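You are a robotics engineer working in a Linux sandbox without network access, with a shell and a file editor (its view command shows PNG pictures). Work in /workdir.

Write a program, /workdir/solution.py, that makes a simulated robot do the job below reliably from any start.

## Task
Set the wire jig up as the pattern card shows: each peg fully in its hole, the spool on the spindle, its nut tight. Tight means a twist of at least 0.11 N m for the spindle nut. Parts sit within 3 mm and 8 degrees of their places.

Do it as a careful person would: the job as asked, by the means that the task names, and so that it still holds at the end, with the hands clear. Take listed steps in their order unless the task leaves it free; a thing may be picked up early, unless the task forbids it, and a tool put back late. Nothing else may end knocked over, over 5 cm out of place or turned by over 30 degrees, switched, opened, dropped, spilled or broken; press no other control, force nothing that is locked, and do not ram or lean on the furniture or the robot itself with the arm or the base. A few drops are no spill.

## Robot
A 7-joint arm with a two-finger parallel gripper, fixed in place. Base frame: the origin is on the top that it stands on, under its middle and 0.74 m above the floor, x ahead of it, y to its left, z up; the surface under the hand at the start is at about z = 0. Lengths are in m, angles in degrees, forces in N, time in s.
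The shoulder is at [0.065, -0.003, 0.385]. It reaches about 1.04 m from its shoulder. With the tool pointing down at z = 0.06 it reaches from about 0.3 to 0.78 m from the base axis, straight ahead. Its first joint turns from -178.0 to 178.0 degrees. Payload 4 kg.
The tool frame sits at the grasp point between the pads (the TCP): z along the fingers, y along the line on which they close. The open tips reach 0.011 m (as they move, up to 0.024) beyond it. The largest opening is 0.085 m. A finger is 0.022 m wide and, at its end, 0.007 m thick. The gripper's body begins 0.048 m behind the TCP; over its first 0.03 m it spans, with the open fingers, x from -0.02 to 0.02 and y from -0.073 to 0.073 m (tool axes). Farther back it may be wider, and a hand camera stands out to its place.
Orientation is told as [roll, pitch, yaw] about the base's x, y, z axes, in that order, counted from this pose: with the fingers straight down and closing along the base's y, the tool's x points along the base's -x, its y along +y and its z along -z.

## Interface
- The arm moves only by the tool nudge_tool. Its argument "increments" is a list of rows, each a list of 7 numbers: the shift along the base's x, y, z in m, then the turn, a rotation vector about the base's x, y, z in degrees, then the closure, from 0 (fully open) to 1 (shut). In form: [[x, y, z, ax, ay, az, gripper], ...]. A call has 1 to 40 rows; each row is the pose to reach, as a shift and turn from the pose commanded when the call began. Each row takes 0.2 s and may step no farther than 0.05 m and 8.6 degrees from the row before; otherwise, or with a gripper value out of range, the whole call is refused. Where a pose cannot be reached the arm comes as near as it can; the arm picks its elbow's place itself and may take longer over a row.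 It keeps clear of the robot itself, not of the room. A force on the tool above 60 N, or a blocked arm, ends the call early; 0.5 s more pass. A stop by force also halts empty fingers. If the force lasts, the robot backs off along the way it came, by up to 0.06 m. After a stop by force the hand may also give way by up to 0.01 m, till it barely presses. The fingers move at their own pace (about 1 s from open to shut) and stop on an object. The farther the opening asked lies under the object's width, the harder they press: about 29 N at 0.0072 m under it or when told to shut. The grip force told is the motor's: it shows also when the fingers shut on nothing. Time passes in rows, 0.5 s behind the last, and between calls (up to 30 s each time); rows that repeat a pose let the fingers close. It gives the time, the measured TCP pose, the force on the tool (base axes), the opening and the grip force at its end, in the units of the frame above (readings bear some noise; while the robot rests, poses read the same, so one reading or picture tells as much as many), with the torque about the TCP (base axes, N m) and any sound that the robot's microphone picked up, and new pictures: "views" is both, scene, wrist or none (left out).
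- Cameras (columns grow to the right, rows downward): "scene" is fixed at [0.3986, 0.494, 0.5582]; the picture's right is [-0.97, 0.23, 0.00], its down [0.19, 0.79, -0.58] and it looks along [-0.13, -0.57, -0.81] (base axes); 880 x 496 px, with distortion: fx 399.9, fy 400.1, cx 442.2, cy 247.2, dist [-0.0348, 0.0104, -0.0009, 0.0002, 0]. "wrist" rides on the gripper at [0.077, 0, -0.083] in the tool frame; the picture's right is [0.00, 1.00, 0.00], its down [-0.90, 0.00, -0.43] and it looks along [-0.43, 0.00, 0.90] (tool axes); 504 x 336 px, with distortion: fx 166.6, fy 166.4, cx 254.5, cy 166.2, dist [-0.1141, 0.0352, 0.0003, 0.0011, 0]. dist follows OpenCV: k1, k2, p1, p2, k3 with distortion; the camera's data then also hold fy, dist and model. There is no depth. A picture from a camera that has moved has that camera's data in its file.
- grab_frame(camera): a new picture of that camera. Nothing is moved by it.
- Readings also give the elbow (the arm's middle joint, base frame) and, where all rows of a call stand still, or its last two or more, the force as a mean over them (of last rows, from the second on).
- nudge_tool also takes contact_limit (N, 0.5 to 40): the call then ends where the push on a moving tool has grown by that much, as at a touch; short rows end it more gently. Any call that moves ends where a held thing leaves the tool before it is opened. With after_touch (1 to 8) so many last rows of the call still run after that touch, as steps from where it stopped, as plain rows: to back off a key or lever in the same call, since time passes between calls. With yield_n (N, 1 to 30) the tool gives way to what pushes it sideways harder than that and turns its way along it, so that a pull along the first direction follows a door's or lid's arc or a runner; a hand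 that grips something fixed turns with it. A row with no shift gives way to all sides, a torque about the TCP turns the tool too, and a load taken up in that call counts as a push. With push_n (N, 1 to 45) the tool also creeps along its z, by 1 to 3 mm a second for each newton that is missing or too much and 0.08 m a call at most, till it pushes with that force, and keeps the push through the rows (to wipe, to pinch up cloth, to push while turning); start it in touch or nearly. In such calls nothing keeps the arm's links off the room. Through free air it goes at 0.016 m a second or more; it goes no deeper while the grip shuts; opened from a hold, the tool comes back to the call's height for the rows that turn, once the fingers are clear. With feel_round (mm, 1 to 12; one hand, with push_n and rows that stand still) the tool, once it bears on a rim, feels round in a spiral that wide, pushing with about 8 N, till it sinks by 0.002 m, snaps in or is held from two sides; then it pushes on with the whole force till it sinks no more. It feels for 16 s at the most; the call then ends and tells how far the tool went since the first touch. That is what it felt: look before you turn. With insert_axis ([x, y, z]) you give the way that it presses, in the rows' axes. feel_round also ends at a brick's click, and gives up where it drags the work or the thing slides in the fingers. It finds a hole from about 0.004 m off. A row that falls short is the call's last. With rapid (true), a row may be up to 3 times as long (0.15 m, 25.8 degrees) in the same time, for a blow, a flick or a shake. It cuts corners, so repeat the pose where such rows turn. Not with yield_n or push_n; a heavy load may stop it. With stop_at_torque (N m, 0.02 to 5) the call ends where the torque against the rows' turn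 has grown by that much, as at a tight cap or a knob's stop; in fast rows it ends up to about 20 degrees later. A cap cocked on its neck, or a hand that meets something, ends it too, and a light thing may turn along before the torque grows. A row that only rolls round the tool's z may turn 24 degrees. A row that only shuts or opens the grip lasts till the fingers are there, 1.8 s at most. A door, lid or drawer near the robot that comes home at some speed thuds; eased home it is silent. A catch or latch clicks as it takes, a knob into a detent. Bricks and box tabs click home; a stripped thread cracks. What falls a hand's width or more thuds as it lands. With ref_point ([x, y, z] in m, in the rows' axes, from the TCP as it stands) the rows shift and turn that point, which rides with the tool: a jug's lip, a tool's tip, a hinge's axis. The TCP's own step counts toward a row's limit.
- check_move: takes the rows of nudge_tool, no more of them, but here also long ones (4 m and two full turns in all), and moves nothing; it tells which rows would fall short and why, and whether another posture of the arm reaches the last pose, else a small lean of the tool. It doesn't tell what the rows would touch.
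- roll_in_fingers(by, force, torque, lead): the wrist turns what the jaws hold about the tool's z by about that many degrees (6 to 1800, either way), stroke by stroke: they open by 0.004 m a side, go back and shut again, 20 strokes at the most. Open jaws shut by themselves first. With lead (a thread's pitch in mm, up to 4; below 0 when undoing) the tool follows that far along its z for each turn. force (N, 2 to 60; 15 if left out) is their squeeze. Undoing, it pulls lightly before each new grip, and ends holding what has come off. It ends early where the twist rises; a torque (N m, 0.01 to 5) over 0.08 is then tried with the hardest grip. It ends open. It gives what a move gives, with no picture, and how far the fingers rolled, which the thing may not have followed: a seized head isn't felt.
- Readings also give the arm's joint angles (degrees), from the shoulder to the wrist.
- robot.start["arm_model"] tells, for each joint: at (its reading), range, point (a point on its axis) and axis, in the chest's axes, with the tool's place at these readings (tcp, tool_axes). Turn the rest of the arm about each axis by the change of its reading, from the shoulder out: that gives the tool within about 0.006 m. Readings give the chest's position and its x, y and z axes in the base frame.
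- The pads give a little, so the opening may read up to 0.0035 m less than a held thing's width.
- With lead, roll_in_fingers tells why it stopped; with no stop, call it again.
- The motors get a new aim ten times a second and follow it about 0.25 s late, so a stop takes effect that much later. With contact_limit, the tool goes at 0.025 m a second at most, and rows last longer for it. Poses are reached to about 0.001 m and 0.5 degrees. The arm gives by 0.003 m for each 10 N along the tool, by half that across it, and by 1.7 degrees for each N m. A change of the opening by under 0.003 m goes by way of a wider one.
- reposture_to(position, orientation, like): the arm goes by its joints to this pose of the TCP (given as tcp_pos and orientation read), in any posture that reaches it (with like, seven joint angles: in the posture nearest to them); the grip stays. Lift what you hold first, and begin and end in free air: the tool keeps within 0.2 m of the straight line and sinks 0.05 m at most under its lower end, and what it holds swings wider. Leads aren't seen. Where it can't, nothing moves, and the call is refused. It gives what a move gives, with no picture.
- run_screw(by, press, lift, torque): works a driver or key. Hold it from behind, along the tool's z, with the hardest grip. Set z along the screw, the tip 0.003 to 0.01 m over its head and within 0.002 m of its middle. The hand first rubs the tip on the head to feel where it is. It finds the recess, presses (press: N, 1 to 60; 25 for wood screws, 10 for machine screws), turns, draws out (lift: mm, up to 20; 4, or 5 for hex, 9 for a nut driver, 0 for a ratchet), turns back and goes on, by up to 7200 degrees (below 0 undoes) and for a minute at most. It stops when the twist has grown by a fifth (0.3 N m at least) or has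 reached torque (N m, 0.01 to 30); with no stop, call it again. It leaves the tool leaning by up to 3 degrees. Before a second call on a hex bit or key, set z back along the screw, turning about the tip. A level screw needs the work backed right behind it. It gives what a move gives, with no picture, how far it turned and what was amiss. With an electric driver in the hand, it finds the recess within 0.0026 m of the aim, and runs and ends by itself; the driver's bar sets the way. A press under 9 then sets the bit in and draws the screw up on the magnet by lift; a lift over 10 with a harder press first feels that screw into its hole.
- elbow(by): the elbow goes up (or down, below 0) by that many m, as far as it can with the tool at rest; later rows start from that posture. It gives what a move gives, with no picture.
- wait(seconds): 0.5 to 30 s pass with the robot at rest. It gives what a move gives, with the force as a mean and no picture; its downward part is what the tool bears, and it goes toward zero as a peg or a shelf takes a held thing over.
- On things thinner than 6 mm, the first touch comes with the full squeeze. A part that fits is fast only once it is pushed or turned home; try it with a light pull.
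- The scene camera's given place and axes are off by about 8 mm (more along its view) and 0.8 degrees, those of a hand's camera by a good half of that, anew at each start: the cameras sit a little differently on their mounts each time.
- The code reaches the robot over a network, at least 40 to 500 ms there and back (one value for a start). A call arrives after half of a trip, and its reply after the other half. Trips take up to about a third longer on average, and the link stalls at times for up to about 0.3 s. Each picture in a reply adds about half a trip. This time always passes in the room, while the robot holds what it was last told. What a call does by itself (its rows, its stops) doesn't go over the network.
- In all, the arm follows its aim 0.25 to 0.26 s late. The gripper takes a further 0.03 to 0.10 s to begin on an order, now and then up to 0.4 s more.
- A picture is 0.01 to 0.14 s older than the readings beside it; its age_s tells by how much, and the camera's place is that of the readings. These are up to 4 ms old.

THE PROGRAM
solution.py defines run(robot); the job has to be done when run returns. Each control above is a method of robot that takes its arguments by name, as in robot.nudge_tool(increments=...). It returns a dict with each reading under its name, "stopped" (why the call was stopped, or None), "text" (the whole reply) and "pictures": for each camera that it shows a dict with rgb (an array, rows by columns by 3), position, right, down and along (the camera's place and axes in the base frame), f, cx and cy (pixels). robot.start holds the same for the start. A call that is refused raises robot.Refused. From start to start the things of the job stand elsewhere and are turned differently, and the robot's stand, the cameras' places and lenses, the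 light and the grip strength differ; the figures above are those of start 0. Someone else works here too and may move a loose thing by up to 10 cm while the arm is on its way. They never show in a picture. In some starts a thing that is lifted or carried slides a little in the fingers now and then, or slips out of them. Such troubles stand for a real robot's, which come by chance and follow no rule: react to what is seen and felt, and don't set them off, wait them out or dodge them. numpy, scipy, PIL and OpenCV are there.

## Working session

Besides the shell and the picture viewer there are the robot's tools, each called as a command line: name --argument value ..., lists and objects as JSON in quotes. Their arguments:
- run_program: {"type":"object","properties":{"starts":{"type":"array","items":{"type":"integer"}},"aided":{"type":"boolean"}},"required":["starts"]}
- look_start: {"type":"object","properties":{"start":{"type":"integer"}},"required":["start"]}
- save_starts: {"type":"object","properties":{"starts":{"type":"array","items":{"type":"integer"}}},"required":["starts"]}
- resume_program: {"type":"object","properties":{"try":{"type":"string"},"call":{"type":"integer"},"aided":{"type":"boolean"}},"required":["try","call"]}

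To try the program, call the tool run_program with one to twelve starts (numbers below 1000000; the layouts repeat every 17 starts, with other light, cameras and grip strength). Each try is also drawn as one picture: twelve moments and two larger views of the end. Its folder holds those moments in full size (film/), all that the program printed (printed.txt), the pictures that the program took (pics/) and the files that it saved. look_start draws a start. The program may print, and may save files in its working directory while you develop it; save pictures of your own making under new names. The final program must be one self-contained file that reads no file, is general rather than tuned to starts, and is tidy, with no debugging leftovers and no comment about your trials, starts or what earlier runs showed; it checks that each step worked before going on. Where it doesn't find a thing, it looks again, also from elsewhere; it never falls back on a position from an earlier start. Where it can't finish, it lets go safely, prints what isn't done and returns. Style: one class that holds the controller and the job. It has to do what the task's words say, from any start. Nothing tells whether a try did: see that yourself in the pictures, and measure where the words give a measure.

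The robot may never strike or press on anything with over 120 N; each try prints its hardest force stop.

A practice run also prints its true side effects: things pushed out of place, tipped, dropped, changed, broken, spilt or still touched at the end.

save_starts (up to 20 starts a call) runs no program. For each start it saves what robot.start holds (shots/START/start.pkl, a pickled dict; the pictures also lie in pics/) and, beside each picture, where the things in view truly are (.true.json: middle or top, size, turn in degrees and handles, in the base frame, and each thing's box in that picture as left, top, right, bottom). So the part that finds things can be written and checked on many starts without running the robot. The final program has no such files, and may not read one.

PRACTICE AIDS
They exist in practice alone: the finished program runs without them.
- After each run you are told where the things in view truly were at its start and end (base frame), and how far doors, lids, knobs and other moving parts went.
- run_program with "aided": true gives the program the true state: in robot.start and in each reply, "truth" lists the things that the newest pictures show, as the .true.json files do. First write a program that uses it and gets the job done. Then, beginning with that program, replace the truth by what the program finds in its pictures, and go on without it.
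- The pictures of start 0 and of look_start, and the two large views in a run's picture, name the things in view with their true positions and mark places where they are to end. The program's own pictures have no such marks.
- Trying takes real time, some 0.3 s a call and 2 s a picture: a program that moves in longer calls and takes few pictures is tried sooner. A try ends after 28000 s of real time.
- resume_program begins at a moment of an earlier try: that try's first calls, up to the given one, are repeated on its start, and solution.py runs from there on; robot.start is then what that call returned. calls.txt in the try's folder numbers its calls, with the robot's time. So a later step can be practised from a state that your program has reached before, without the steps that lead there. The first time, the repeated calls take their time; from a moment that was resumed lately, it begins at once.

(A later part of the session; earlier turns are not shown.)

```bash
cd /workdir && sed -n 861,1220p solution.py
```

```text
def lean_for(grip, spot):
    """How far the hand must lean about its closing line to set a gripped part down at a spot."""
    if grip.by_ends:
        return -pitch_of(grip.down) if spot.tilt == 90 else 90.0
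    return np.copysign(spot.tilt, pitch_of(grip.axis)) - pitch_of(grip.axis)


def overreach(grip, middles, spot):
    """How much too far down the fingertips reach when a part, held at these places, is home."""
    down = turn([0, -lean_for(grip, spot), 0])[:, 2]
    return PAD_HALF * abs(down[0]) + fingertip(grip.width) * down[2] - middles @ down - spot.floor + 0.002


def best_place(grip, part, R, spot, solids):
    """The merit and the place (in the tool frame) at which a part sits best between the pads; or None."""
    _, start, end = SHAPES[part.kind][0]
    tip = fingertip(grip.width)
    across = [0.0] if spot.rest else np.arange(-0.015, 0.0151, 0.001)
    middles = grip.p + mesh(across, [0.0], tip + np.arange(-0.018, 0.006, 0.001))
    line = middles[:, None] + np.linspace(start, end, 21)[:, None] * grip.axis
    depth = np.minimum(PAD_HALF - np.abs(line[..., 0]), tip - line[..., 2])
    hold = (end - start) * ramp(depth, 0.002 * grip.by_ends, 0.005).mean(axis=1) / (1 + 2 * grip.by_ends)
    short = overreach(grip, middles, spot)
    usable = (hold > 0.0018) & (short <= spot.spare + 0.001 * (not spot.name))
    if not usable.any():
        return None
    middles, hold, short, y = middles[usable], hold[usable], short[usable], grip.opening / 2 + 0.007
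    ends = np.vstack([skin((-PAD_HALF, grip.width / 2, tip - 0.012), (PAD_HALF, y, tip), 0.006),
                      skin((-0.008, y, tip - 0.02), (0.008, y + 0.006, tip - 0.005), 0.008)])
    points = part.p + (np.vstack([ends, ends * [1, -1, 1]]) - middles[:, None]) @ R.T
    gap = gap_to_any(solids, points).min(axis=1)
    merit = (np.minimum(hold, 0.7 * (end - start)) + np.minimum(gap, 0.002) + 0.3 * np.minimum(gap, 0.006)
             - 0.3 * np.maximum(short, 0) - 0.15 * np.abs(middles[:, 0]))
    merit = np.where(gap > 0.001, merit, -np.inf)
    return (1000 * merit.max(), middles[merit.argmax()]) if gap.max() > 0.001 else None


def fits(pose, opening, solids):
    """The clearance of the hand at an opening; its body counts as a little larger."""
    fingers, body = hand_points(round(opening, 3))
    return min(clearance(to_world(pose, fingers), solids), clearance(to_world(pose, body), solids) - 0.004)


def hand_turns(part, awkward):
    """Yields (orientation, skew) of the hand round a part; for an awkward one also skewed and by its ends."""
    tilt = angle(part.axis, -UP)
    for skew in (0, 15, -15, 30, -30) if awkward and abs(tilt - 90) < 15 else (0,):
        axes, turns = axes_along(turn(skew * UP) @ part.axis), [turn([0, pitch, 0]) for pitch in PITCHES]
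        if awkward and abs(skew) < 20:
            turns += [turn([90, 0, 0]), turn([-90, 0, 0])]
        for roll in np.arange(0, 360, 7.5 if 20 < tilt < 160 else 15):
            rolled = axes @ turn(roll * UP)
            yield from ((rolled @ R, skew) for R in turns if angle((rolled @ R)[:, 2], -UP) < 62)


def shove_starts(part, way, fingers):
    """Yields (TCP place, whether on top) from which the shut fingers can move a part along a way.

    They push it from behind or, unless it would roll away under them, bear on it and slide it.
    """
    points, side = part_points(part), np.cross(UP, way)
    floor, top, lowest = points[:, 2].min(), points[:, 2].max(), fingers[:, 2].min()
    advances = np.arange(0.008, 0.021, 0.004)[:, None, None] * way
    for level in (floor + 0.003, top - 0.005):
        low = fingers[fingers[:, 2] < lowest + top - level]
        behind = (way * (np.min(points @ way) - np.max(low @ way) - SHOVE_GAP) + UP * (level - lowest)
                  + side * (part.p @ side - np.mean(low @ side)))
        for p in (behind + side * aside for aside in (0, 0.004, -0.004, 0.008, -0.008)):
            if gap_to(part_solids(part)[0], low + p + advances).min() < -0.0025:
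                yield p, False
    sole = fingers[fingers[:, 2] < lowest + 0.001]
    if len(sole) > 2 and (abs(part.axis[2]) > 0.97 or abs(part.axis @ way) > 0.95):
        over = np.r_[part.p[:2], top] - sole.mean(axis=0)
        for ahead, share in product((0, 0.005), (0, 0.25, -0.25)):
            yield over + way * ahead + side * share * np.ptp(sole @ side), True


# ---------------------------------------------------------------- the robot and its job

class Setback(Exception):
    """A step did not work; the job goes on from a fresh look."""


class JigSetter:
    def __init__(self, robot):
        self.robot, self.reading = robot, robot.start
        self.aim = self.measured()              # the pose last commanded
        self.doubt = 1.0                        # variance of that, in units of the arm's own scatter
        self.opening = WIDE
        self.mount = np.zeros(9)
        self.board = self.card = self.jig = self.held = None
        self.unchecked = None                   # the slot that is to be felt next
        self.disturbed = False                  # whether something has fallen or was in the way
        self.loose, self.slots, self.rests = [], [], []
        self.stuck = set()                      # kinds of part on which no grip was found
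        self.put_off = []                       # kinds of part, once for each time that they were left
        self.setbacks = self.searches = 0       # since a part was last fitted
        self.random = np.random.default_rng(0)
        self.clutter = 0.045                    # the height up to which something unseen may stand
        model = robot.start["arm_model"]
        chest = frame(robot.start["chest position"], np.transpose(robot.start["chest axes"]))
        joints = to_world(chest, model["point"])
        self.arm = Record(at=np.array(model["at"]), limits=np.transpose(model["range"]), joints=joints,
                          axes=unit(np.array(model["axis"]) @ chest.R.T), tool=self.measured())
        self.shoulder = np.array([*joints[0, :2], joints[1, 2]])
        self.upper_arm, self.forearm = (np.linalg.norm(joints[k + 2] - joints[k]) for k in (1, 3))
        self.hand_length = np.linalg.norm(self.arm.tool.p - joints[5])

    # ------------------------------------------------------------ the arm

    def measured(self):
        orientation = Rotation.from_euler("xyz", self.reading["orientation"], degrees=True)
        return frame(self.reading["tcp_pos"], orientation.as_matrix() @ TOOL_DOWN)

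    def posture(self, pose):
        """The elbow-up joint angles that reach a pose with some room to spare, or None."""
        wrist = pose.p - self.hand_length * pose.R[:, 2] - self.shoulder
        span, a, b = np.linalg.norm(wrist), self.upper_arm, self.forearm
        bend = np.degrees(np.arccos(np.clip((span ** 2 - a * a - b * b) / (2 * a * b), -1, 1)))
        if not 14 < bend < 141:
            return None
        lean = angle(wrist, UP) - np.degrees(np.arcsin(b * np.sin(np.radians(bend)) / span))
        heading = np.degrees(np.arctan2(wrist[1], wrist[0]))
        M = (turn(heading * UP) @ turn([0, lean + bend, 0])).T @ pose.R * [-1, -1, 1]
        fold = angle(M[:, 2], UP)
        first, last = -np.degrees([np.arctan2(M[1, 2], M[0, 2]), np.arctan2(M[2, 1], -M[2, 0])])
        if abs(first) > 110:
            first, fold, last = first % 360 - 180, -fold, last % 360 - 180
        if abs(fold) > 110 or abs(last) > 160 or abs(self.polar(pose)[5]) > 155:
            return None
        angles = np.array([heading, lean, 0.0, bend, first, fold, last])
        return angles.tolist() if self.arm_clear(angles) else None

    def skeleton(self, angles):
        """The joints' places and axes, and the tool's pose, at the given joint angles."""
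        moved, joints, axes = frame(np.zeros(3), np.eye(3)), [], []
        for joint, axis, change in zip(self.arm.joints, self.arm.axes, angles - self.arm.at):
            joints.append(to_world(moved, joint))
            axes.append(moved.R @ axis)
            moved.R = moved.R @ turn(axis * change)
            moved.p = joints[-1] - moved.R @ joint
        return np.array(joints), np.array(axes), frame(to_world(moved, self.arm.tool.p), moved.R @ self.arm.tool.R)

    def arm_clear(self, angles):
        """Whether joint angles are within range and keep the links off the card and the walls."""
        if np.any(angles < self.arm.limits[0] + 3) or np.any(angles > self.arm.limits[1] - 3):
            return False
        joints = self.skeleton(angles)[0]
        line = np.vstack([np.linspace(joints[k], joints[k + 2], 12) for k in (1, 3)])
        solids = stand_solids()[2:] + (self.background() if self.board else [])
        return clearance(line[2:], solids, far=0.1) > LINK_RADIUS

    def track(self, poses, angles=None):
        """The joint angles after following poses with the least motion; None if that won't do."""
        angles = np.array(angles or self.reading["joint angles"], float)
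        for pose in poses:
            for _ in range(3):
                joints, axes, tool = self.skeleton(angles)
                jacobian = np.hstack([np.cross(axes, tool.p - joints), axes]).T
                error = np.r_[pose.p - tool.p, np.radians(turn_between(tool.R, pose.R))]
                angles += np.degrees(jacobian.T @ np.linalg.solve(jacobian @ jacobian.T + 1e-4 * np.eye(6), error))
            if np.linalg.norm(error) > 0.003 or not self.arm_clear(angles):
                return None
        return angles.tolist()

    def polar(self, pose):
        """Radius, heading, height, two tilts and spin; the spin is 0 with the camera outward."""
        x, y, _ = pose.p - self.shoulder
        heading = np.degrees(np.arctan2(y, x))
        R = turn(-heading * UP) @ pose.R
        tilt = unit(np.cross(-UP, R[:, 2])) * angle(-UP, R[:, 2])
        camera_side = turn(-tilt) @ R[:, 0]
        return np.array([np.hypot(x, y), heading, pose.p[2], *tilt[:2],
                         np.degrees(np.arctan2(camera_side[1], camera_side[0]))])

    def from_polar(self, values):
        radius, heading, height, tilt_x, tilt_y, spin = values
        outward = turn(heading * UP)
        return frame(self.shoulder * [1, 1, 0] + outward[:, 0] * radius + height * UP,
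                     outward @ turn([tilt_x, tilt_y, 0]) @ turn(spin * UP) * [1, -1, -1])

    def background(self):
        """The walls and the card or, until that is found, all the room where it may stand."""
        card = card_solid(self.card) if self.card else box(self.board, (-0.35, 0.13, 0), (0.35, WALLS[1], 0.27))
        return wall_solids(self.board) + [card]

    def fixtures(self):
        if not self.board:
            return []
        return board_solids(self.board) + self.background() + (jig_solids(self.jig) if self.jig else [])

    def seated(self, slot):
        return Record(kind=slot.kind, p=to_world(self.jig, slot.place), axis=-self.jig.R[:, 2], margin=0.002, score=1.0)

    def fitted(self, but=None):
        return [self.seated(slot) for slot in self.slots if slot is not but and (slot.filled or slot is self.unchecked)]

    def obstacles(self, but=None):
        parts = [part for part in self.loose if part is not but and part.score >= LIKELY] + self.fitted(but)
        return stand_solids() + self.fixtures() + [s for part in parts for s in part_solids(part, part.margin)]

    def surroundings(self):
        """The obstacles, and a layer over the bench that the hand stays out of while it travels."""
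        return self.obstacles() + [box(frame(np.zeros(3), np.eye(3)), (-2, -2, -1), (2, 2, self.clutter))]

    def room(self, pose, solids):
        """The clearance of the hand as it is now, and of the part that it carries, at a pose."""
        points = hand_points(round(self.reading["gripper_width"], 3)) + ((part_points(self.held),) if self.held else ())
        return clearance(to_world(pose, np.vstack(points)), solids)

    def rows(self, poses):
        closure = float(np.clip(1 - self.opening / WIDE, 0, 1))
        return [[*map(float, pose.p - self.aim.p), *map(float, turn_between(self.aim.R, pose.R)), closure]
                for pose in poses]

    def send(self, poses, **options):
        """Runs poses as the rows of one call and keeps track of the pose commanded."""
        self.reading = self.robot.nudge_tool(increments=self.rows(poses), **options)
        stopped, now = self.reading["stopped"], self.measured()
        if stopped and "row's line" in stopped:
            way = unit(poses[-1].p - self.aim.p)
            self.aim, self.doubt = frame(self.aim.p + way * (way @ (now.p - self.aim.p)), self.aim.R), self.doubt + 0.3
        elif stopped:
            self.aim, self.doubt = now, 0.3
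        elif "push_n" in options:
            self.aim, self.doubt = now, 50.0
        else:
            self.aim = poses[-1]
        if self.held and not self.gripping(self.held):
            kind, self.held, self.disturbed = self.held.kind, None, True
            raise Setback(f"the {kind} left the fingers")
        return stopped

    def gripping(self, grip):
        return -0.006 < self.reading["gripper_width"] - grip.width < 0.003

    def settle(self):
        """In free air the measured pose tells where the commanded one lies."""
        now, self.doubt = self.measured(), self.doubt + 0.01
        gain = self.doubt / (self.doubt + 1)
        self.aim = frame(self.aim.p + gain * (now.p - self.aim.p),
                         turn(gain * turn_between(self.aim.R, now.R)) @ self.aim.R)
        self.doubt *= 1 - gain

    def line(self, p, step=0.012, **options):
        """Moves straight to a place; returns why it stopped early, or None."""
        step = max(step, np.linalg.norm(p - self.aim.p) / 39)
        return self.send(between(self.aim, frame(p, self.aim.R), step), **options)

    def set_fingers(self, opening):
        self.opening = float(np.clip(opening, 0, WIDE))
        self.send([self.aim])

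    def route(self, start, goal, height):
        """The poses of three legs: up to a height (if not above it), round the base, and down to the goal."""
        ends = self.polar(start), self.polar(goal)
        corners = [v + max(height - v[2], 0) * np.array([-0.3 * (v[0] > 0.68), 0, 1, 0, 0, 0]) for v in ends]
        dense = [self.from_polar(values) for values in np.linspace(*corners, 9)]
        count = int(np.ceil(8 * max(rows_needed(a, b) for a, b in zip(dense, dense[1:]))))
        return (between(start, dense[0]) if height > ends[0][2] else [],
                [self.from_polar(values) for values in np.linspace(*corners, count + 1)[1:]],
                between(dense[-1], goal) if height > ends[1][2] else [])

    def route_clear(self, poses, solids):
        """Whether the hand keeps its distance on a route; it may come closer where the ends do."""
        def needed(pose):
            return min([0.02] + [room + 0.15 * np.linalg.norm(pose.p - p) for room, p in ends]) - 0.002

        ends = [(self.room(end, solids), end.p) for end in (self.aim, poses[-1])]
        halfway = [frame((a.p + b.p) / 2, b.R) for a, b in zip([self.aim] + poses, poses)]
        return all(self.room(pose, solids) > needed(pose) for pose in poses + halfway)

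    def trackable(self, poses, angles=None):
        """Whether the arm can follow poses and end with its wrist well within its range."""
        angles = self.track(poses, angles)
        return bool(angles) and abs(angles[4]) < 130 and abs(angles[6]) < 166

    def glide_to(self, goal):
        """Goes to a pose by the lowest clear route that needs no change of posture; tells whether it got there."""
        solids = self.surroundings()
        for height in ROUTE_HEIGHTS:
            poses = sum(self.route(self.aim, goal, height), [])
            if self.trackable(poses) and self.route_clear(poses, solids):
                return self.follow(poses)
        return False

    def swing_to(self, goal):
        """Goes to a pose with a change of posture in free air; tells whether it got there."""
        solids, posture = self.surroundings(), self.posture(goal)
        for height in ROUTE_HEIGHTS[3:] if posture else ():
            rise, sweep, fall = self.route(self.aim, goal, height)
            first, last = self.track(rise), self.track(fall[::-1] + sweep[-1:], posture)
            if first and last and all(map(self.arm_clear, np.linspace(first, last, 12))):
                swing = [self.skeleton(angles)[2] for angles in np.linspace(first, last, 24)]
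                lowest = min(pose.p[2] for pose in swing)
                if lowest > 0.15 and self.route_clear(rise + swing + sweep[-1:] + fall, solids):
                    return self.follow(rise) and self.reposture(sweep[-1], last) and self.follow(fall)
        return False

    def follow(self, poses):
        """Runs a route in as few calls as the rows' limits allow; tells whether it got there."""
        while poses:
            count = 1
            while count < min(40, len(poses)) and np.linalg.norm(turn_between(self.aim.R, poses[count].R)) < 100:
                count += 1
            if self.send(poses[:count]):
                return False
            poses = poses[count:]
        self.settle()
        return True

    def reposture(self, pose, angles, splits=2):
        """Takes a pose by way of the joints, near the given angles; a swing too wide for one call is split."""
        orientation = Rotation.from_matrix(pose.R @ TOOL_DOWN).as_euler("xyz", degrees=True).tolist()
        try:
            self.reading = self.robot.reposture_to(position=pose.p.tolist(), orientation=orientation, like=angles)
        except self.robot.Refused:
            way = np.linspace(self.reading["joint angles"], angles, 13)
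            poses, solids = [self.skeleton(step)[2] for step in way], self.surroundings()
            clear = all(map(self.arm_clear, way[1:])) and min(self.room(step, solids) for step in poses) > 0.025
            return (splits > 0 and clear and self.reposture(poses[6], way[6].tolist(), splits - 1)
                    and self.reposture(pose, angles, splits - 1))
        self.aim, self.doubt = (self.measured(), 1.0) if self.reading["stopped"] else (pose, 0.0)
        return not self.reading["stopped"]

    def unwind(self, spin=0.0):
        """Rises above the card's height and takes the arm's plain posture in front of the board."""
        self.line(self.aim.p + UP * np.clip(HIGH - self.aim.p[2], 0, 0.12), step=0.04)
        middle = to_world(self.board, [0, -0.08, 0]) if self.board else self.aim.p
        for place in (self.aim.p, middle):
            radius, heading = self.polar(frame(place, self.aim.R))[:2]
            home = self.from_polar([np.clip(radius, 0.38, 0.55), heading, HIGH, 0, 0, spin])
            if self.track(between(self.aim, frame(home.p, self.aim.R))):
                self.line(home.p, step=0.04)
        return self.reposture(home, self.posture(home))

    def reach(self, poses):
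        """Goes to the first of a few poses that it can get to in the simplest way; returns that pose or None."""
        if abs(self.reading["joint angles"][2]) > 20:
            self.reading = self.robot.elbow(by=0.3)
        goals = []
        for goal in islice(poses, 8):
            goals.append(goal)
            if self.glide_to(goal):
                return goal
        for goal in goals[:4]:
            if self.swing_to(goal):
                return goal
        for goal in goals[:2]:
            if self.unwind(self.polar(goal)[5]) and (self.glide_to(goal) or self.swing_to(goal)):
                return goal
        return None

    # ------------------------------------------------------------ looking

    def snap(self):
        picture = self.robot.grab_frame(camera="wrist")["pictures"]["wrist"]
        return make_view(picture, self.mount, self.reading["gripper_width"])

    def viewpoints(self, target, distances, spots, slants, unlike=(), axis=-UP):
```

```bash
cd /workdir && sed -n 1221,1560p solution.py
```

```text
        """Poses that show a target at one of the picture's spots, the handiest first.

        The line of sight keeps within `slants` of the axis and differs from those in `unlike`.
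        """
        now, heading = self.polar(self.aim), self.polar(frame(target, self.aim.R))[1]
        settings = [now[3:]] + [(tilt * np.cos(a), tilt * np.sin(a), spin) for tilt in (0, 15, 30, 45)
                                for a in np.radians(range(0, 360 if tilt else 1, 45)) for spin in range(-135, 136, 27)]
        options = []
        for setting in settings:
            R = self.from_polar([0, heading, 0, *setting]).R
            effort = np.linalg.norm(setting - now[3:]) / 60 + np.hypot(*setting[:2]) / 100
            for ahead, aside in spots:
                ray = R @ unit(np.array([-np.tan(np.radians(ahead)), np.tan(np.radians(aside)), 1]))
                novelty = min([angle(ray, other) for other in unlike], default=60)
                if slants[0] <= angle(ray, axis) <= slants[1] and novelty > 22:
                    options += [(effort - min(novelty, 55) / 20 + 3 * distance / distances[0],
                                 target - ray * distance - R @ CAMERA, R) for distance in distances]
        solids, screens = self.surroundings(), [solid for solid in self.fixtures() if gap_to(solid, target) > 0.002]
        for _, p, R in sorted(options, key=lambda option: option[0]):
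            pose = frame(p, R)
            if (self.posture(pose) and not hidden(to_world(pose, CAMERA), target, screens)
                    and self.room(pose, solids) > 0.018):
                yield pose

    def looks(self, target, count, distances, spots, slants, axis=-UP):
        """Yields pictures of a target from up to `count` different sides."""
        rays = []
        while len(rays) < count and self.reach(self.viewpoints(target, distances, spots, slants, rays, axis)):
            view = self.snap()
            rays.append(unit(target - view.p))
            yield view

    def find_fixtures(self):
        """Finds the board, the jig and the card, calibrates the hand camera and reads the pattern."""
        overview = [make_view(self.robot.start["pictures"]["scene"])]
        self.board = find_board(overview)
        self.unwind(90 * np.sign(self.polar(self.aim)[5]))
        for heading in (0, 45, -45):
            if not self.board and self.reach([self.from_polar([0.4, heading, HIGH, 0, 0, 0])]):
                overview.append(self.snap())
                self.board = find_board(overview[1:])
        if not self.board:
            raise Setback("the parts board was not found")
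        overview = list(self.looks(self.board.p, 2, (0.42,), [(7, 0), (0, 0)], (0, 30)))
        self.board = find_board(overview, self.board) or self.board
        self.search_jig(overview)
        pattern, card_view = self.read_pattern()
        self.calibrate()
        self.board = find_board([remount(view, self.mount) for view in overview], self.board) or self.board
        self.card = find_card(remount(card_view, self.mount), self.board) or self.card
        self.slots = make_slots(pattern)

    def read_pattern(self):
        """Reads the card from one side after another until two pictures agree."""
        patterns = []
        for slant in (30, 40, 50, 55):
            guess = self.card or card_frame(self.board, -0.06, 0.22, 0)
            for view in self.looks(guess.p, 3, (0.28, 0.32, 0.36), [(13, 0)], (0, slant), -guess.R[:, 2]):
                card = find_card(view, self.board)
                self.card, pattern = card or self.card, card and read_card(view, card)
                if pattern and pattern in patterns:
                    return pattern, view
                patterns.append(pattern)
        raise Setback("the pattern card could not be read")

    def screens(self):
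        """The things that may hide holes of the jig from the camera."""
        parts = self.fitted() + ([self.carried()] if self.held else [])
        return stand_solids()[:1] + [solid for part in parts for solid in part_solids(part)]

    def search_jig(self, views=()):
        """Finds the jig anywhere near the board, from high up."""
        for view in chain(views, self.looks(self.board.p, 4, (0.38, 0.42), [(7, 0), (0, 0)], (0, 35))):
            found = find_jig(view, raised(self.board, UP * (BOARD_TOP + JIG_HEIGHT)), 0.3, range(0, 360, 5))
            if found:
                self.jig = found[0]
                return
        raise Setback("the jig was not found")

    def jig_sightings(self, count, slants, aside=0.0):
        """Yields sightings of the jig's holes in close pictures, and keeps its frame up to date."""
        for view in self.looks(to_world(self.jig, [aside, 0, 0.001]), count, (0.16, 0.18, 0.2), [(8, 0)], slants):
            found = find_jig(view, self.jig, 0.02, [0], self.screens())
            if found:
                self.jig = found[0]
                yield found[1]

    def locate_jig(self, glimpse=None):
        """Measures the jig anew. A picture taken in passing will do if it shows it about where it was."""
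        found = glimpse and find_jig(glimpse, self.jig, 0.02, [0], self.screens())
        if found and np.linalg.norm(to_world(found[0], SPINDLE) - to_world(self.jig, SPINDLE)) < 0.004:
            self.jig = found[0]
            return
        for _ in range(2):
            if next(self.jig_sightings(2, (0, 30)), None):
                return
            self.search_jig()
        raise Setback("the jig could not be measured")

    def calibrate(self):
        """Fits the hand camera's mount and lens to the jig's holes, seen from several sides."""
        for _ in range(3):
            sightings = list(self.jig_sightings(1, (0, 12))) + list(self.jig_sightings(4, (25, 42)))
            if len(sightings) >= 3:
                jig, mount, _ = fit_dots(sightings, self.jig, self.mount)
                sightings = [(view, *measure_dots(view, jig, JIG_PITCH, 0.0045)) for view, _, _ in sightings]
                if min(len(places) for _, places, _ in sightings) >= 14:
                    jig, mount, errors = fit_dots(sightings, jig, mount)
                    if max(errors) < 0.6:
                        self.jig, self.mount = jig, mount
                        return
            self.search_jig()
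        raise Setback("the hand camera could not be calibrated")

    def supports(self):
        fitted = [solid for part in self.fitted() for solid in part_solids(part)]
        return board_solids(self.board) + jig_solids(self.jig) + fitted

    def backdrops(self, paint=WHITE):
        """The things whose colours could be taken for those of a part."""
        fitted = [solid for part in self.fitted() for solid in part_solids(part)]
        return self.background() + jig_solids(self.jig)[:2 * (paint == WHITE)] + stand_solids()[:2] + fitted

    def measure(self, guesses, views, spread=0.003):
        """The parts that pictures bear out at the places guessed; on the jig they show less plainly."""
        parts, measured = [], []
        for guess in guesses:
            showing = [view for view in views if sample(view.free, project(view, guess.p[None]))[0] > 0.99]
            parts.append(fit_part(guess, showing if len(showing) > 1 else views, self.supports(),
                                  self.backdrops(PAINT[guess.kind]), self.jig, spread))
        for part in sorted(parts, key=lambda part: -part.score):
            least = 0.5 if not self.on_jig(part) else 0.45 if PAINT[part.kind] == WHITE else LIKELY
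            if part.score > least and not any(clash(part, other) for other in measured + self.fitted()):
                measured.append(part)
        return measured

    def missing(self):
        return [slot.kind for slot in self.slots if not slot.filled]

    def wanted(self, paint):
        """The kinds of part of one colour that are still missing."""
        return [kind for kind in SHAPES if PAINT[kind] == paint and kind in self.missing()]

    def survey(self, wide=False):
        """Looks the bench over for loose parts: round the board or, from higher up, all of it."""
        self.set_fingers(WIDE)
        low, high = ((-0.62, -0.33), (0.66, 0.36)) if wide else ((-0.47, -0.30), (0.47, 0.24))
        rows, distances = ((-0.24, -0.07, 0.10), (0.29, 0.33, 0.37)) if wide else ((-0.14, 0.09), (0.24, 0.28, 0.33))
        columns = np.linspace(-0.45, 0.45, 6) if wide else np.linspace(-0.30, 0.30, 5)
        views = []
        for y in rows:
            for x in columns * -np.sign(to_local(self.board, self.aim.p)[0] + 1e-9):
                views += self.looks(to_world(self.board, [x, y, 0.04]), 1, distances, [(11, 0), (0, 0)], (0, 35))
        found = spot_parts(views, self.board, low, high, self.backdrops(), self.supports()) if views else []
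        self.loose = [part for kind in SHAPES
                      for part in [part for part in found if part.kind == kind][:self.missing().count(kind) + 2]]
        self.clutter = 0.030

    def note(self, parts):
        """Takes newly measured parts in place of the earlier sightings of them."""
        self.loose = parts + [old for old in self.loose if not any(
            PAINT[old.kind] == PAINT[part.kind] and np.linalg.norm(old.p - part.p) < 0.02 for part in parts)]

    def on_jig(self, part, margin=0.0):
        """Whether a part's middle lies over the jig, or within a margin of it."""
        x, y, _ = to_local(self.jig, part.p)
        return -margin < x + 0.083 < 0.233 + margin and abs(y) < 0.083 + margin

    def survey_jig(self):
        """Looks for parts that have landed on the jig: coloured ones show on it, white ones cover holes."""
        sightings = list(self.jig_sightings(3, (10, 35))) + list(self.jig_sightings(2, (10, 35), aside=0.07))
        if len(sightings) < 2:
            return
        views = [view for view, _, _ in sightings]
        spotted = spot_parts(views, raised(self.jig, -0.012 * UP), (-0.11, -0.11), (0.18, 0.11),
                             self.backdrops(BRASS), self.supports(), [kind for kind in SHAPES if PAINT[kind] != WHITE])
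        places = [(PAINT[part.kind], part.p) for part in spotted]
        places += [(WHITE, p) for p in covered_places(sightings, self.jig, self.screens())]
        guesses = [Record(kind=kind, p=p) for paint, p in places for kind in self.wanted(paint)]
        self.loose = [part for part in self.loose if not self.on_jig(part)]
        self.note(self.measure(guesses, views, spread=0.007))

    def inspect(self, rough):
        """Measures a part and its neighbours from close by; returns the part, or None if it is not there."""
        self.set_fingers(WIDE)
        spots = [(22, 0), (18, 30), (18, -30), (-8, 28), (-8, -28), (0, 0)]
        views = list(self.looks(rough.p, 3, (0.125, 0.145, 0.17, 0.2), spots, (15, 48)))
        self.loose = [part for part in self.loose if part is not rough]
        if len(views) < 2:
            return None
        patch = frame(rough.p * [1, 1, 0], np.eye(3))
        guesses = spot_parts(views, patch, (-0.08, -0.08), (0.08, 0.08), self.backdrops(), self.supports())
        guesses = [guess for guess in guesses if np.linalg.norm(guess.p - rough.p) < 0.055]
        guesses += [rough] * bool(self.on_jig(rough, 0.03))
        guesses += [Record(kind=kind, p=guess.p) for guess in guesses for kind in self.wanted(PAINT[guess.kind])
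                    if kind != guess.kind and guess.score < 0.6 and overlap(guess, rough)]
        measured = self.measure(guesses, views)
        self.note(measured)
        same = [part for part in measured if part.kind == rough.kind]
        return min(same, key=lambda part: np.linalg.norm(part.p - rough.p), default=None)

    # ------------------------------------------------------------ planning

    def open_spots(self, kind):
        """The empty slots for a kind of part, placed in the base frame."""
        slots = [slot for slot in self.slots if slot.kind == kind and not slot.filled]
        for slot in slots:
            slot.p, slot.R = to_world(self.jig, slot.place), self.jig.R
        return slots

    def rest_spots(self, part):
        """A free and handy place on the table, with the ways in which a part can rest there for a new grip."""
        places = to_world(self.board, mesh(np.arange(-0.3, 0.31, 0.02), (-0.15, -0.18, -0.21), [0.015]))
        free = np.min([gap_to(solid, places) for solid in self.obstacles(but=part)]
                      + [np.linalg.norm(places - used, axis=1) for used in self.rests[-2:]], axis=0)
        span = np.linalg.norm((places - self.shoulder)[:, :2], axis=1)
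        place = places[np.argmax(np.minimum(free, 0.06) - 0.15 * np.abs(span - 0.5)
                                 - 0.02 * np.linalg.norm(places - part.p, axis=1))] * [1, 1, 0]
        pieces = SHAPES[part.kind]
        floors = {0: pieces[-1][2], 90: pieces[0][0], 180: -pieces[0][1]}
        return [make_spot(None, part.kind, floors[tilt], p=place + UP * floors[tilt], R=np.eye(3), tilt=tilt)
                for tilt in ((90, 180) if part.kind in PEGS else (0, 90, 180))]

    def placings(self, held, spot, solids, least, start=None):
        """Yields hand poses that bring a held part home to a spot with `least` clearance, the handiest first.

        A part is best laid across the arm's reach: the hand can then lean towards either of its ends.
        """
        def effort(pose):
            outward = abs(pose.R @ held.axis @ unit((spot.p - self.shoulder) * [1, 1, 0])) * (spot.tilt == 90)
            return abs(self.polar(pose)[5] - spin) + 300 * outward + 30 * self.setbacks * self.random.random()

        lean, short = lean_for(held, spot), max(overreach(held, held.p, spot), 0)
        if abs(lean) > spot.lean + 3 or short > spot.spare + 0.003:
            return
        up, spin, tight = spot.R[:, 2], self.polar(start or self.aim)[5], []
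        turns = [spot.R @ turn(yaw * UP) @ TOOL_DOWN @ turn([0, lean, 0]) for yaw in range(0, 360, 15)]
        for pose in sorted((frame(spot.p - R @ held.p, R) for R in turns), key=effort):
            room = min(fits(raised(pose, up * (short + lift)), held.width + 2 * SIDE_GAP, solids) + gain
                       for lift, gain in ((0.004, 0), (0.02, 0), (0, 0.004)))
            if (room > least and self.posture(pose) and self.posture(raised(pose, up * self.hover(spot)))
                    and (not spot.rest or np.ptp(self.free_arc(pose, spot, held, solids)) >= 55)):
                if room > 0.0045:
                    yield pose
                else:
                    tight.append(pose)
        yield from tight

    def free_arc(self, pose, pivot, grip, solids):
        """From and to which angle the hand can swing about a pivot, with the fingers just open."""
        def free(degrees):
            there = swung(pose, pivot, degrees)
            return self.posture(there) and fits(there, grip.width + 2 * SIDE_GAP, solids) > 0.001

        return [sign * 5 * len(list(takewhile(free, sign * np.arange(5, 50, 5)))) for sign in (-1, 1)]

    def hover(self, spot):
        """How far above its place a carried part is clear of the pegs and the spindle."""
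        return spot.entry + 0.032 if spot.name else 0.065

    def plan_pick(self, part, spot):
        """The best grip on a part with which it can be taken to a spot, or None."""
        solids, spin = self.obstacles(but=part), self.polar(self.aim)[5]
        nearby = [solid for solid in solids if gap_to(solid, part.p) < 0.06]
        options = []
        for R, skew in hand_turns(part, awkward=spot.tilt == 90):
            grip = grip_for(part, R, skew)
            lean, tilt = abs(lean_for(grip, spot)), angle(R[:, 2], -UP)
            if lean < spot.lean and grip.opening < WIDE:
                cost = ((3 * lean / spot.lean) ** 2 + (tilt / 22) ** 2 + 8 * abs(R[2, 1]) + abs(skew) / 4
                        + 6 * grip.by_ends + abs(self.polar(frame(part.p, R))[5] - spin) / 120
                        + self.setbacks * self.random.random())
                options.append((cost, R, grip))
        plans, placeable = [], {}
        for cost, R, grip in sorted(options, key=lambda option: option[0]):
            place = self.posture(frame(part.p - R[:, 2] * 0.02, R)) and best_place(grip, part, R, spot, nearby)
            if not place:
                continue
            grip.p, way = place[1], unit(UP - R[:, 1] * R[2, 1])
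            grip.pose = frame(part.p - R @ grip.p, R)
            grip.above = raised(grip.pose, way * max(0.075 - part.p[2], 0.045) / way[2])
            room = [fits(raised(grip.pose, way * lift), grip.opening, solids) for lift in (0, 0.008, 0.02, 0.04)]
            if min(room) < 0.0008 or not self.posture(grip.pose) or not self.posture(grip.above):
                continue
            key = tuple(np.round(np.r_[grip.p * 500, grip.axis * 20, lean_for(grip, spot)]))
            if key not in placeable:
                placeable[key] = next(self.placings(grip, spot, solids, 0.003), None)
            if placeable[key]:
                plans.append((cost - place[0] - 300 * min(*room[1:], 0.008), grip))
                if len(plans) == 20:
                    break
        grips = [grip for _, grip in sorted(plans, key=lambda plan: plan[0])]
        return next(chain((grip for grip in grips if self.carries_low(grip, spot, solids)), grips), None)

    def carries_low(self, grip, spot, solids):
        """Whether a part can go from its pick to a spot close over the bench, with no change of posture."""
        goals = (raised(pose, spot.R[:, 2] * self.hover(spot))
                 for pose in islice(self.placings(grip, spot, solids, 0.003, grip.above), 8))
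        posture = self.posture(grip.above)
        return any(self.trackable(sum(self.route(grip.above, goal, 0.1), []), posture) for goal in goals)

    def pushes(self, part, solids):
        """The ways and lengths by which a part is free to be pushed, those that end in the open first."""
        points, found = part_points(part), []
        ring = tube(width_of(part.kind) / 2 + 0.035, 0, 0, 0.006) + [*part.p[:2], points[:, 2].min() + 0.004]
        for way in (turn(heading * UP) @ self.board.R[:, 0] for heading in range(0, 360, 15)):
            for length in np.arange(0.01, 0.16, 0.01):
                if clearance(points + way * length + UP * 0.005, solids) < -0.002:
                    break
                cramped = np.mean(gap_to_any(solids, ring + way * length) < 0)
                span = np.linalg.norm((part.p + way * length - self.shoulder)[:2])
                found.append((cramped + 2 * abs(length - 0.03) + 3 * max(abs(span - 0.5) - 0.2, 0)
                              + 0.02 * self.setbacks * self.random.random(), way, length))
        return [push[1:] for push in sorted(found, key=lambda push: push[0])]

    def free_leans(self, part, solids):
        """The leans at which the shut hand can come down on a part, the slightest first."""
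        def free(lean):
            turns = (lean @ turn(yaw * UP) @ TOOL_DOWN for yaw in range(0, 360, 30))
            poses = (frame(part.p + UP * 0.02 - R[:, 2] * fingertip(0.0), R) for R in turns)
            return any(fits(pose, 0.0, solids) > -0.012 and self.posture(pose) for pose in poses)

        ways = [turn(heading * UP) @ self.board.R[:, 0] for heading in range(0, 360, 20)]
        return list(filter(free, [np.eye(3)] + [turn(tilt * way) for tilt in (15, 30, 45) for way in ways]))

    def plan_shove(self, part):
        """How the shut fingers can move a part into the open: (first pose, shift, whether from on top); or None."""
        solids, tips = self.obstacles(but=part), hand_points(0.0)[0]
        nearby = [solid for solid in solids if gap_to(solid, part.p) < 0.06]
        pushes, leans = self.pushes(part, solids)[:80], self.free_leans(part, solids)
        for (way, length), lean, yaw in product(pushes, leans, range(0, 360, 90)):
            R = lean @ np.c_[way, np.cross(UP, way), UP] @ turn(yaw * UP) @ TOOL_DOWN
            fingers = tips @ R.T
            for p, on_top in shove_starts(part, way, fingers):
                if clearance(fingers + p, nearby) > 0.001:
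                    start, shift = frame(p, R), way * (length + SHOVE_GAP * (not on_top))
                    path = between(raised(start, UP * 0.07), start, 0.015) + between(start, raised(start, shift), 0.006)
                    if all(fits(pose, 0.0, solids) > 0.001 and self.posture(pose) for pose in path[::-1]):
                        return start, shift, on_top
        return None
```

```bash
cd /workdir && sed -n 1561,1868p solution.py
```

```text
    # ------------------------------------------------------------ handling

    def carried(self):
        """The held part in the base frame."""
        hand = self.measured()
        return Record(kind=self.held.kind, p=to_world(hand, self.held.p), axis=hand.R @ self.held.axis)

    def touch(self, goal, slow, force=3.0):
        """Goes straight on until it bears on something, the last stretch slowly; tells how far short it is."""
        way, length = unit(goal - self.aim.p), np.linalg.norm(goal - self.aim.p)
        left = np.r_[np.linspace(length, slow, 10)[1:] if length > slow else [],
                     np.linspace(min(slow, length), 0, int(slow / 0.002) + 2)[1:]]
        self.send([frame(goal - way * rest, self.aim.R) for rest in left], contact_limit=force)
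        return (goal - self.measured().p) @ way

    def pick(self, part, grip):
        """Grips a part as planned and lifts it."""
        self.set_fingers(grip.opening)
        if not self.reach([grip.above]):
            raise Setback(f"no way to the {part.kind}")
        if seen_at(part, [self.snap()], self.backdrops(PAINT[part.kind])) < (0.18 if self.on_jig(part) else 0.3):
            raise Setback(f"the {part.kind} is no longer where it was")
        if self.touch(grip.pose.p, 0.008) > 0.003:
            raise Setback(f"the fingers met something beside the {part.kind}")
        self.set_fingers(0)
        if not self.gripping(grip):
            raise Setback(f"the fingers missed the {part.kind}")
        grip.p[::2] = to_local(self.measured(), part.p)[::2]
        self.held, self.loose = grip, [other for other in self.loose if other is not part]
        self.line(grip.above.p)

    def shove(self, part):
        """Pushes or slides a part that can't be gripped where it is to a more open place."""
        plan = self.plan_shove(part)
        self.set_fingers(0)
        if not plan or not self.reach([raised(plan[0], UP * 0.06)]):
            return
        start, shift, on_top = plan
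        overshoot = 0.004 * on_top
        if abs(self.touch(start.p - UP * overshoot, 0.012) - overshoot) < 0.003:
            if on_top:
                stroke = [self.aim] * 5 + between(self.aim, raised(self.aim, shift), 0.002)[:35]
                self.send(stroke, push_n=4, insert_axis=(-UP).tolist())
            else:
                self.touch(start.p + shift, 0.002, force=5.0)
            part.p, part.margin = part.p + (self.measured().p - start.p) * [1, 1, 0], ROUGH
            self.line(self.aim.p + (UP if on_top else -unit(shift)) * 0.003)
        self.line(self.aim.p + UP * 0.06)
        self.settle()

    def let_go(self, up, distance):
        """Opens the fingers a little and draws them back."""
        width, self.held = self.held.width, None
        self.set_fingers(width + 2 * SIDE_GAP)
        self.line(self.aim.p + up * distance)
        self.settle()

    def bring(self, spot):
        """Carries the held part over a spot; returns the hand's pose for setting it down, or None."""
        lift = spot.R[:, 2] * self.hover(spot)
        above = self.reach(raised(pose, lift) for pose in self.placings(self.held, spot, self.obstacles(), 0.0015))
        return above and raised(above, -lift)

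    def set_down(self):
        """Puts the held part on a free place of the table."""
        for spot in self.rest_spots(self.carried()):
            pose = self.bring(spot)
            if pose:
                self.touch(pose.p - UP * 0.006, 0.014, force=2.0)
                break
        else:
            self.touch(self.aim.p - UP * min(self.aim.p[2], 0.3), 0.02)
        part = self.carried()
        self.loose.append(Record(**vars(part), margin=ROUGH, score=1.0))
        self.rests.append(part.p)
        self.let_go(UP, 0.06)

    def line_up(self, slot):
        """Holds the part over a slot, checking by sight where both are; tells whether it got there."""
        for _ in range(3):
            self.open_spots(slot.kind)
            planned = slot.p
            if not self.bring(slot):
                return False
            hand, view = self.aim, self.snap()
            slide = slide_of(self.carried(), view, [hand.R @ self.held.down, -UP]) @ hand.R
            self.held.p = self.held.p + slide * [1, 0, 1]
            self.locate_jig(view)
            self.open_spots(slot.kind)
            if np.linalg.norm(slot.p - planned) < 0.004:
                return bool(self.bring(slot)) if self.aim is not hand or slide.any() else True
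        return False

    def insert(self, slot):
        """Feels the held part into a slot and keeps hold of it; tells whether it is in."""
        for spiral in (3, 5, 7):
            if not self.line_up(slot):
                return False
            down, home = -slot.R[:, 2], slot.p - self.aim.R @ self.held.p
            self.line(home - down * (slot.entry + 0.012), contact_limit=3.0)
            self.settle()
            if self.touch(home + down * 0.004, slot.entry + 0.012) > slot.entry + 0.015:
                self.line(self.aim.p - down * 0.02)
                self.disturbed = True
                return False
            for feeling in (False, True):
                if feeling:
                    self.send([self.aim] * 3, push_n=8, feel_round=spiral, insert_axis=down.tolist())
                if (home - self.measured().p) @ down < slot.rest + min((slot.entry - slot.rest) / 2, 0.006):
                    return True
            self.line(home - down * self.hover(slot))
            self.settle()
        return False

    def screw_down(self, slot, height):
        """Runs the nut down by about a height in strokes about the spindle; tells whether it came tight.

        A stop by torque counts once a slow stroke with a fresh grip has met it too.
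        """
        grip, start, up = slot.grip, self.aim, self.jig.R[:, 2]
        pivot, opening = frame(to_world(start, grip.p), self.jig.R), grip.width + 2 * SIDE_GAP
        first, last = self.free_arc(raised(start, -up * height), pivot, grip, self.obstacles(but=slot))
        sunk, stops = 0.0, 0
        while stops < 2 and sunk < height + 0.0025 and last - first >= 15:
            self.set_fingers(opening)
            now, depth = turn_between(self.aim.R, start.R) @ up, min(sunk, height)
            back = np.linspace(now, first, int(abs(now - first) / 7) + 2)[1:]
            self.send([swung(start, pivot, degrees, depth) for degrees in back])
            self.set_fingers(0)
            if not self.gripping(grip):
                break
            steps = np.linspace(0, 15, 11)[1:] if stops else np.arange(5, last - first + 1, 5)
            stroke = [swung(start, pivot, first + step, min(depth + step / 360 * NUT_LEAD, height)) for step in steps]
            stops = stops + 1 if self.send(stroke, stop_at_torque=NUT_TORQUE) else 0
            sunk += (turn_between(self.aim.R, start.R) @ up - first) / 360 * NUT_LEAD
        self.set_fingers(opening)
        self.line(self.aim.p + up * 0.04)
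        return stops == 2

    def is_tight(self, slot):
        """Whether the nut is down and tight; while it is felt on the spindle, it is screwed on further."""
        for _ in range(4):
            height = self.press_home(slot)
            if slot.tight and SEATED[0] < height < SEATED[1]:
                return True
            self.locate_jig()
            if SEATED[0] < height < slot.entry and slot.grip:
                self.open_spots(slot.kind)
                self.set_fingers(slot.grip.opening)
                height, up = max(height, 0), self.jig.R[:, 2]
                poses = self.placings(slot.grip, slot, self.obstacles(but=slot), 0.0015)
                above = self.reach(raised(pose, up * 0.04) for pose in poses)
                if above and self.touch(above.p + up * (height - 0.04), 0.012) < 0.003:
                    slot.tight = self.screw_down(slot, height)
        return False

    def press_home(self, slot, force=3.0):
        """Presses on a part in its slot from above; tells how much too high it stands (inf if unknown)."""
        opening, up = {"spool": 0.040, "nut": 0.012}.get(slot.kind, 0.0), self.jig.R[:, 2]
        radius, top, _ = SHAPES[slot.kind][0]
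        self.set_fingers(opening)
        spin, poses = self.polar(self.aim)[5], []
        for lean, yaw in product((0, 10, -10, 20, -20), range(0, 360, 10)):
            R = self.jig.R @ turn(yaw * UP) @ TOOL_DOWN @ turn([0, lean, 0])
            height = 0.03 - top + min(radius, PAD_HALF) * np.tan(np.radians(abs(lean)))
            pose = frame(to_world(self.jig, slot.place) + up * height - R[:, 2] * fingertip(opening), R)
            poses.append((40 * abs(lean) + abs(self.polar(pose)[5] - spin), pose))
        solids = self.obstacles(but=slot)
        above = self.reach(pose for _, pose in sorted(poses, key=lambda entry: entry[0])
                           if self.posture(pose) and self.room(raised(pose, -up * 0.035), solids) > 0)
        if not above:
            return np.inf
        height = self.touch(above.p - up * 0.04, 0.025, force) - 0.010
        self.line(above.p)
        self.settle()
        return height

    def is_seated(self, slot):
        """Whether a part is felt to be fully home; in doubt the jig is measured anew for a firmer press."""
        if not SEATED[0] < self.press_home(slot) < SEATED[1]:
            self.locate_jig()
            return SEATED[0] < self.press_home(slot, force=7.0) < SEATED[1]
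        return True

    def fit(self, part):
        """Takes a measured part to its slot or, where no grip allows that, sets it down in a better way."""
        slots, part.score = self.open_spots(part.kind), LIKELY
        for slot in slots:
            x, y, z = to_local(slot, part.p)
            if np.hypot(x, y) < 0.004 and z < slot.rest + 0.004 and angle(part.axis, -UP) < 25:
                self.loose, self.unchecked = [other for other in self.loose if other is not part], slot
                return
        for spot in slots + self.rest_spots(part):
            grip = self.plan_pick(part, spot)
            if grip:
                break
        else:
            if part.kind in self.stuck:
                self.shove(part)
            self.stuck.add(part.kind)
            raise Setback(f"no grip was found on the {part.kind}")
        spot.grip, spot.tight = grip, False
        self.pick(part, grip)
        if not spot.name:
            self.set_down()
            self.setbacks += 1
            return
        if not self.insert(spot):
            raise Setback(f"{spot.name}: it did not go in")
        self.unchecked = spot
        if spot.kind == "nut":
            self.held = None
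            spot.tight = self.screw_down(spot, spot.rest)
        else:
            self.let_go(spot.R[:, 2], 0.04)

    def check(self):
        """Makes sure of the part that was last let go in its slot; if it isn't there, looks for it nearby."""
        slot = self.unchecked
        slot.filled = self.is_tight(slot) if slot.kind == "nut" else self.is_seated(slot)
        self.unchecked = None
        if slot.filled:
            self.setbacks = self.searches = 0
            self.stuck.clear()
        else:
            self.disturbed = True
            raise Setback(f"{slot.name}: it does not sit as it should")

    def recover(self):
        """Gets the hand empty and clear of the parts."""
        with suppress(Setback, self.robot.Refused):
            if self.held:
                self.line(self.aim.p + UP * np.clip(0.1 - self.aim.p[2], 0, 0.06))
                self.set_down()
        self.held = None
        self.set_fingers(min(self.reading["gripper_width"] + 0.01, WIDE))
        self.line(self.aim.p + UP * np.clip(0.13 - self.aim.p[2], 0, 0.12))

    # ------------------------------------------------------------ the job

    def review(self):
        """Looks the finished jig over, and feels for every part that doesn't show plainly."""
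        self.set_fingers(WIDE)
        self.locate_jig()
        views = list(self.looks(to_world(self.jig, [0.03, 0, 0.02]), 3, (0.17, 0.2, 0.23), [(12, 0)], (10, 35)))
        for slot in self.slots:
            if slot.filled and (not views or seen_at(self.seated(slot), views, []) < 0.3):
                slot.filled = self.is_seated(slot)

    def next_kinds(self):
        """The kinds of part whose turn it is: pegs, spool, nut, and then once more those that were put off."""
        for times in (0, 1):
            kinds = [kind for kind in self.missing() if self.put_off.count(kind) == times]
            if kinds:
                return set(kinds) & set(PEGS) or {kinds[0]}
        return set()

    def step(self):
        """Does the next piece of the job; tells whether there is more to do."""
        if not self.slots:
            self.find_fixtures()
            self.survey()
        if self.unchecked:
            self.check()
        kinds = self.next_kinds()
        if not kinds:
            self.review()
            return bool(self.next_kinds())
        candidates = [part for part in self.loose if part.kind in kinds] or [
            part for part in self.loose if part.margin == ROUGH and PAINT[part.kind] in map(PAINT.get, kinds)]
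        if candidates and not self.disturbed:
            rough = max(candidates, key=lambda part: part.score + (part.score > LIKELY and self.on_jig(part)))
            part = self.inspect(rough)
            if part and part.kind in kinds:
                self.fit(part)
        else:
            self.locate_jig()
            self.survey(wide=self.searches % 2 == 1 and not self.disturbed)
            self.survey_jig()
            self.searches, self.disturbed = self.searches + (not self.disturbed), False
        return True

    def run(self):
        """Works through the job, leaves the hand clear of the jig and prints what is not done."""
        for _ in range(150):
            try:
                if not self.step():
                    break
            except (Setback, self.robot.Refused, ValueError, cv2.error) as setback:
                print(f"Setback: {setback}.")
                self.setbacks += 1
                self.disturbed |= self.setbacks % 4 == 0
                self.recover()
            if self.setbacks >= PATIENCE or self.searches >= SEARCHES:
                kinds = self.next_kinds()
                if not kinds:
                    break
                self.put_off += [*kinds, "nut"] if "spool" in kinds else kinds
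                self.setbacks, self.searches, self.unchecked = 0, 0, None
        self.recover()
        self.glide_to(raised(self.aim, UP * 0.1))
        undone = [slot.name for slot in self.slots if not slot.filled] if self.slots else ["everything"]
        print("Not done: " + "; ".join(undone) if undone else "The jig is set up as the card shows.")


def run(robot):
    JigSetter(robot).run()
```

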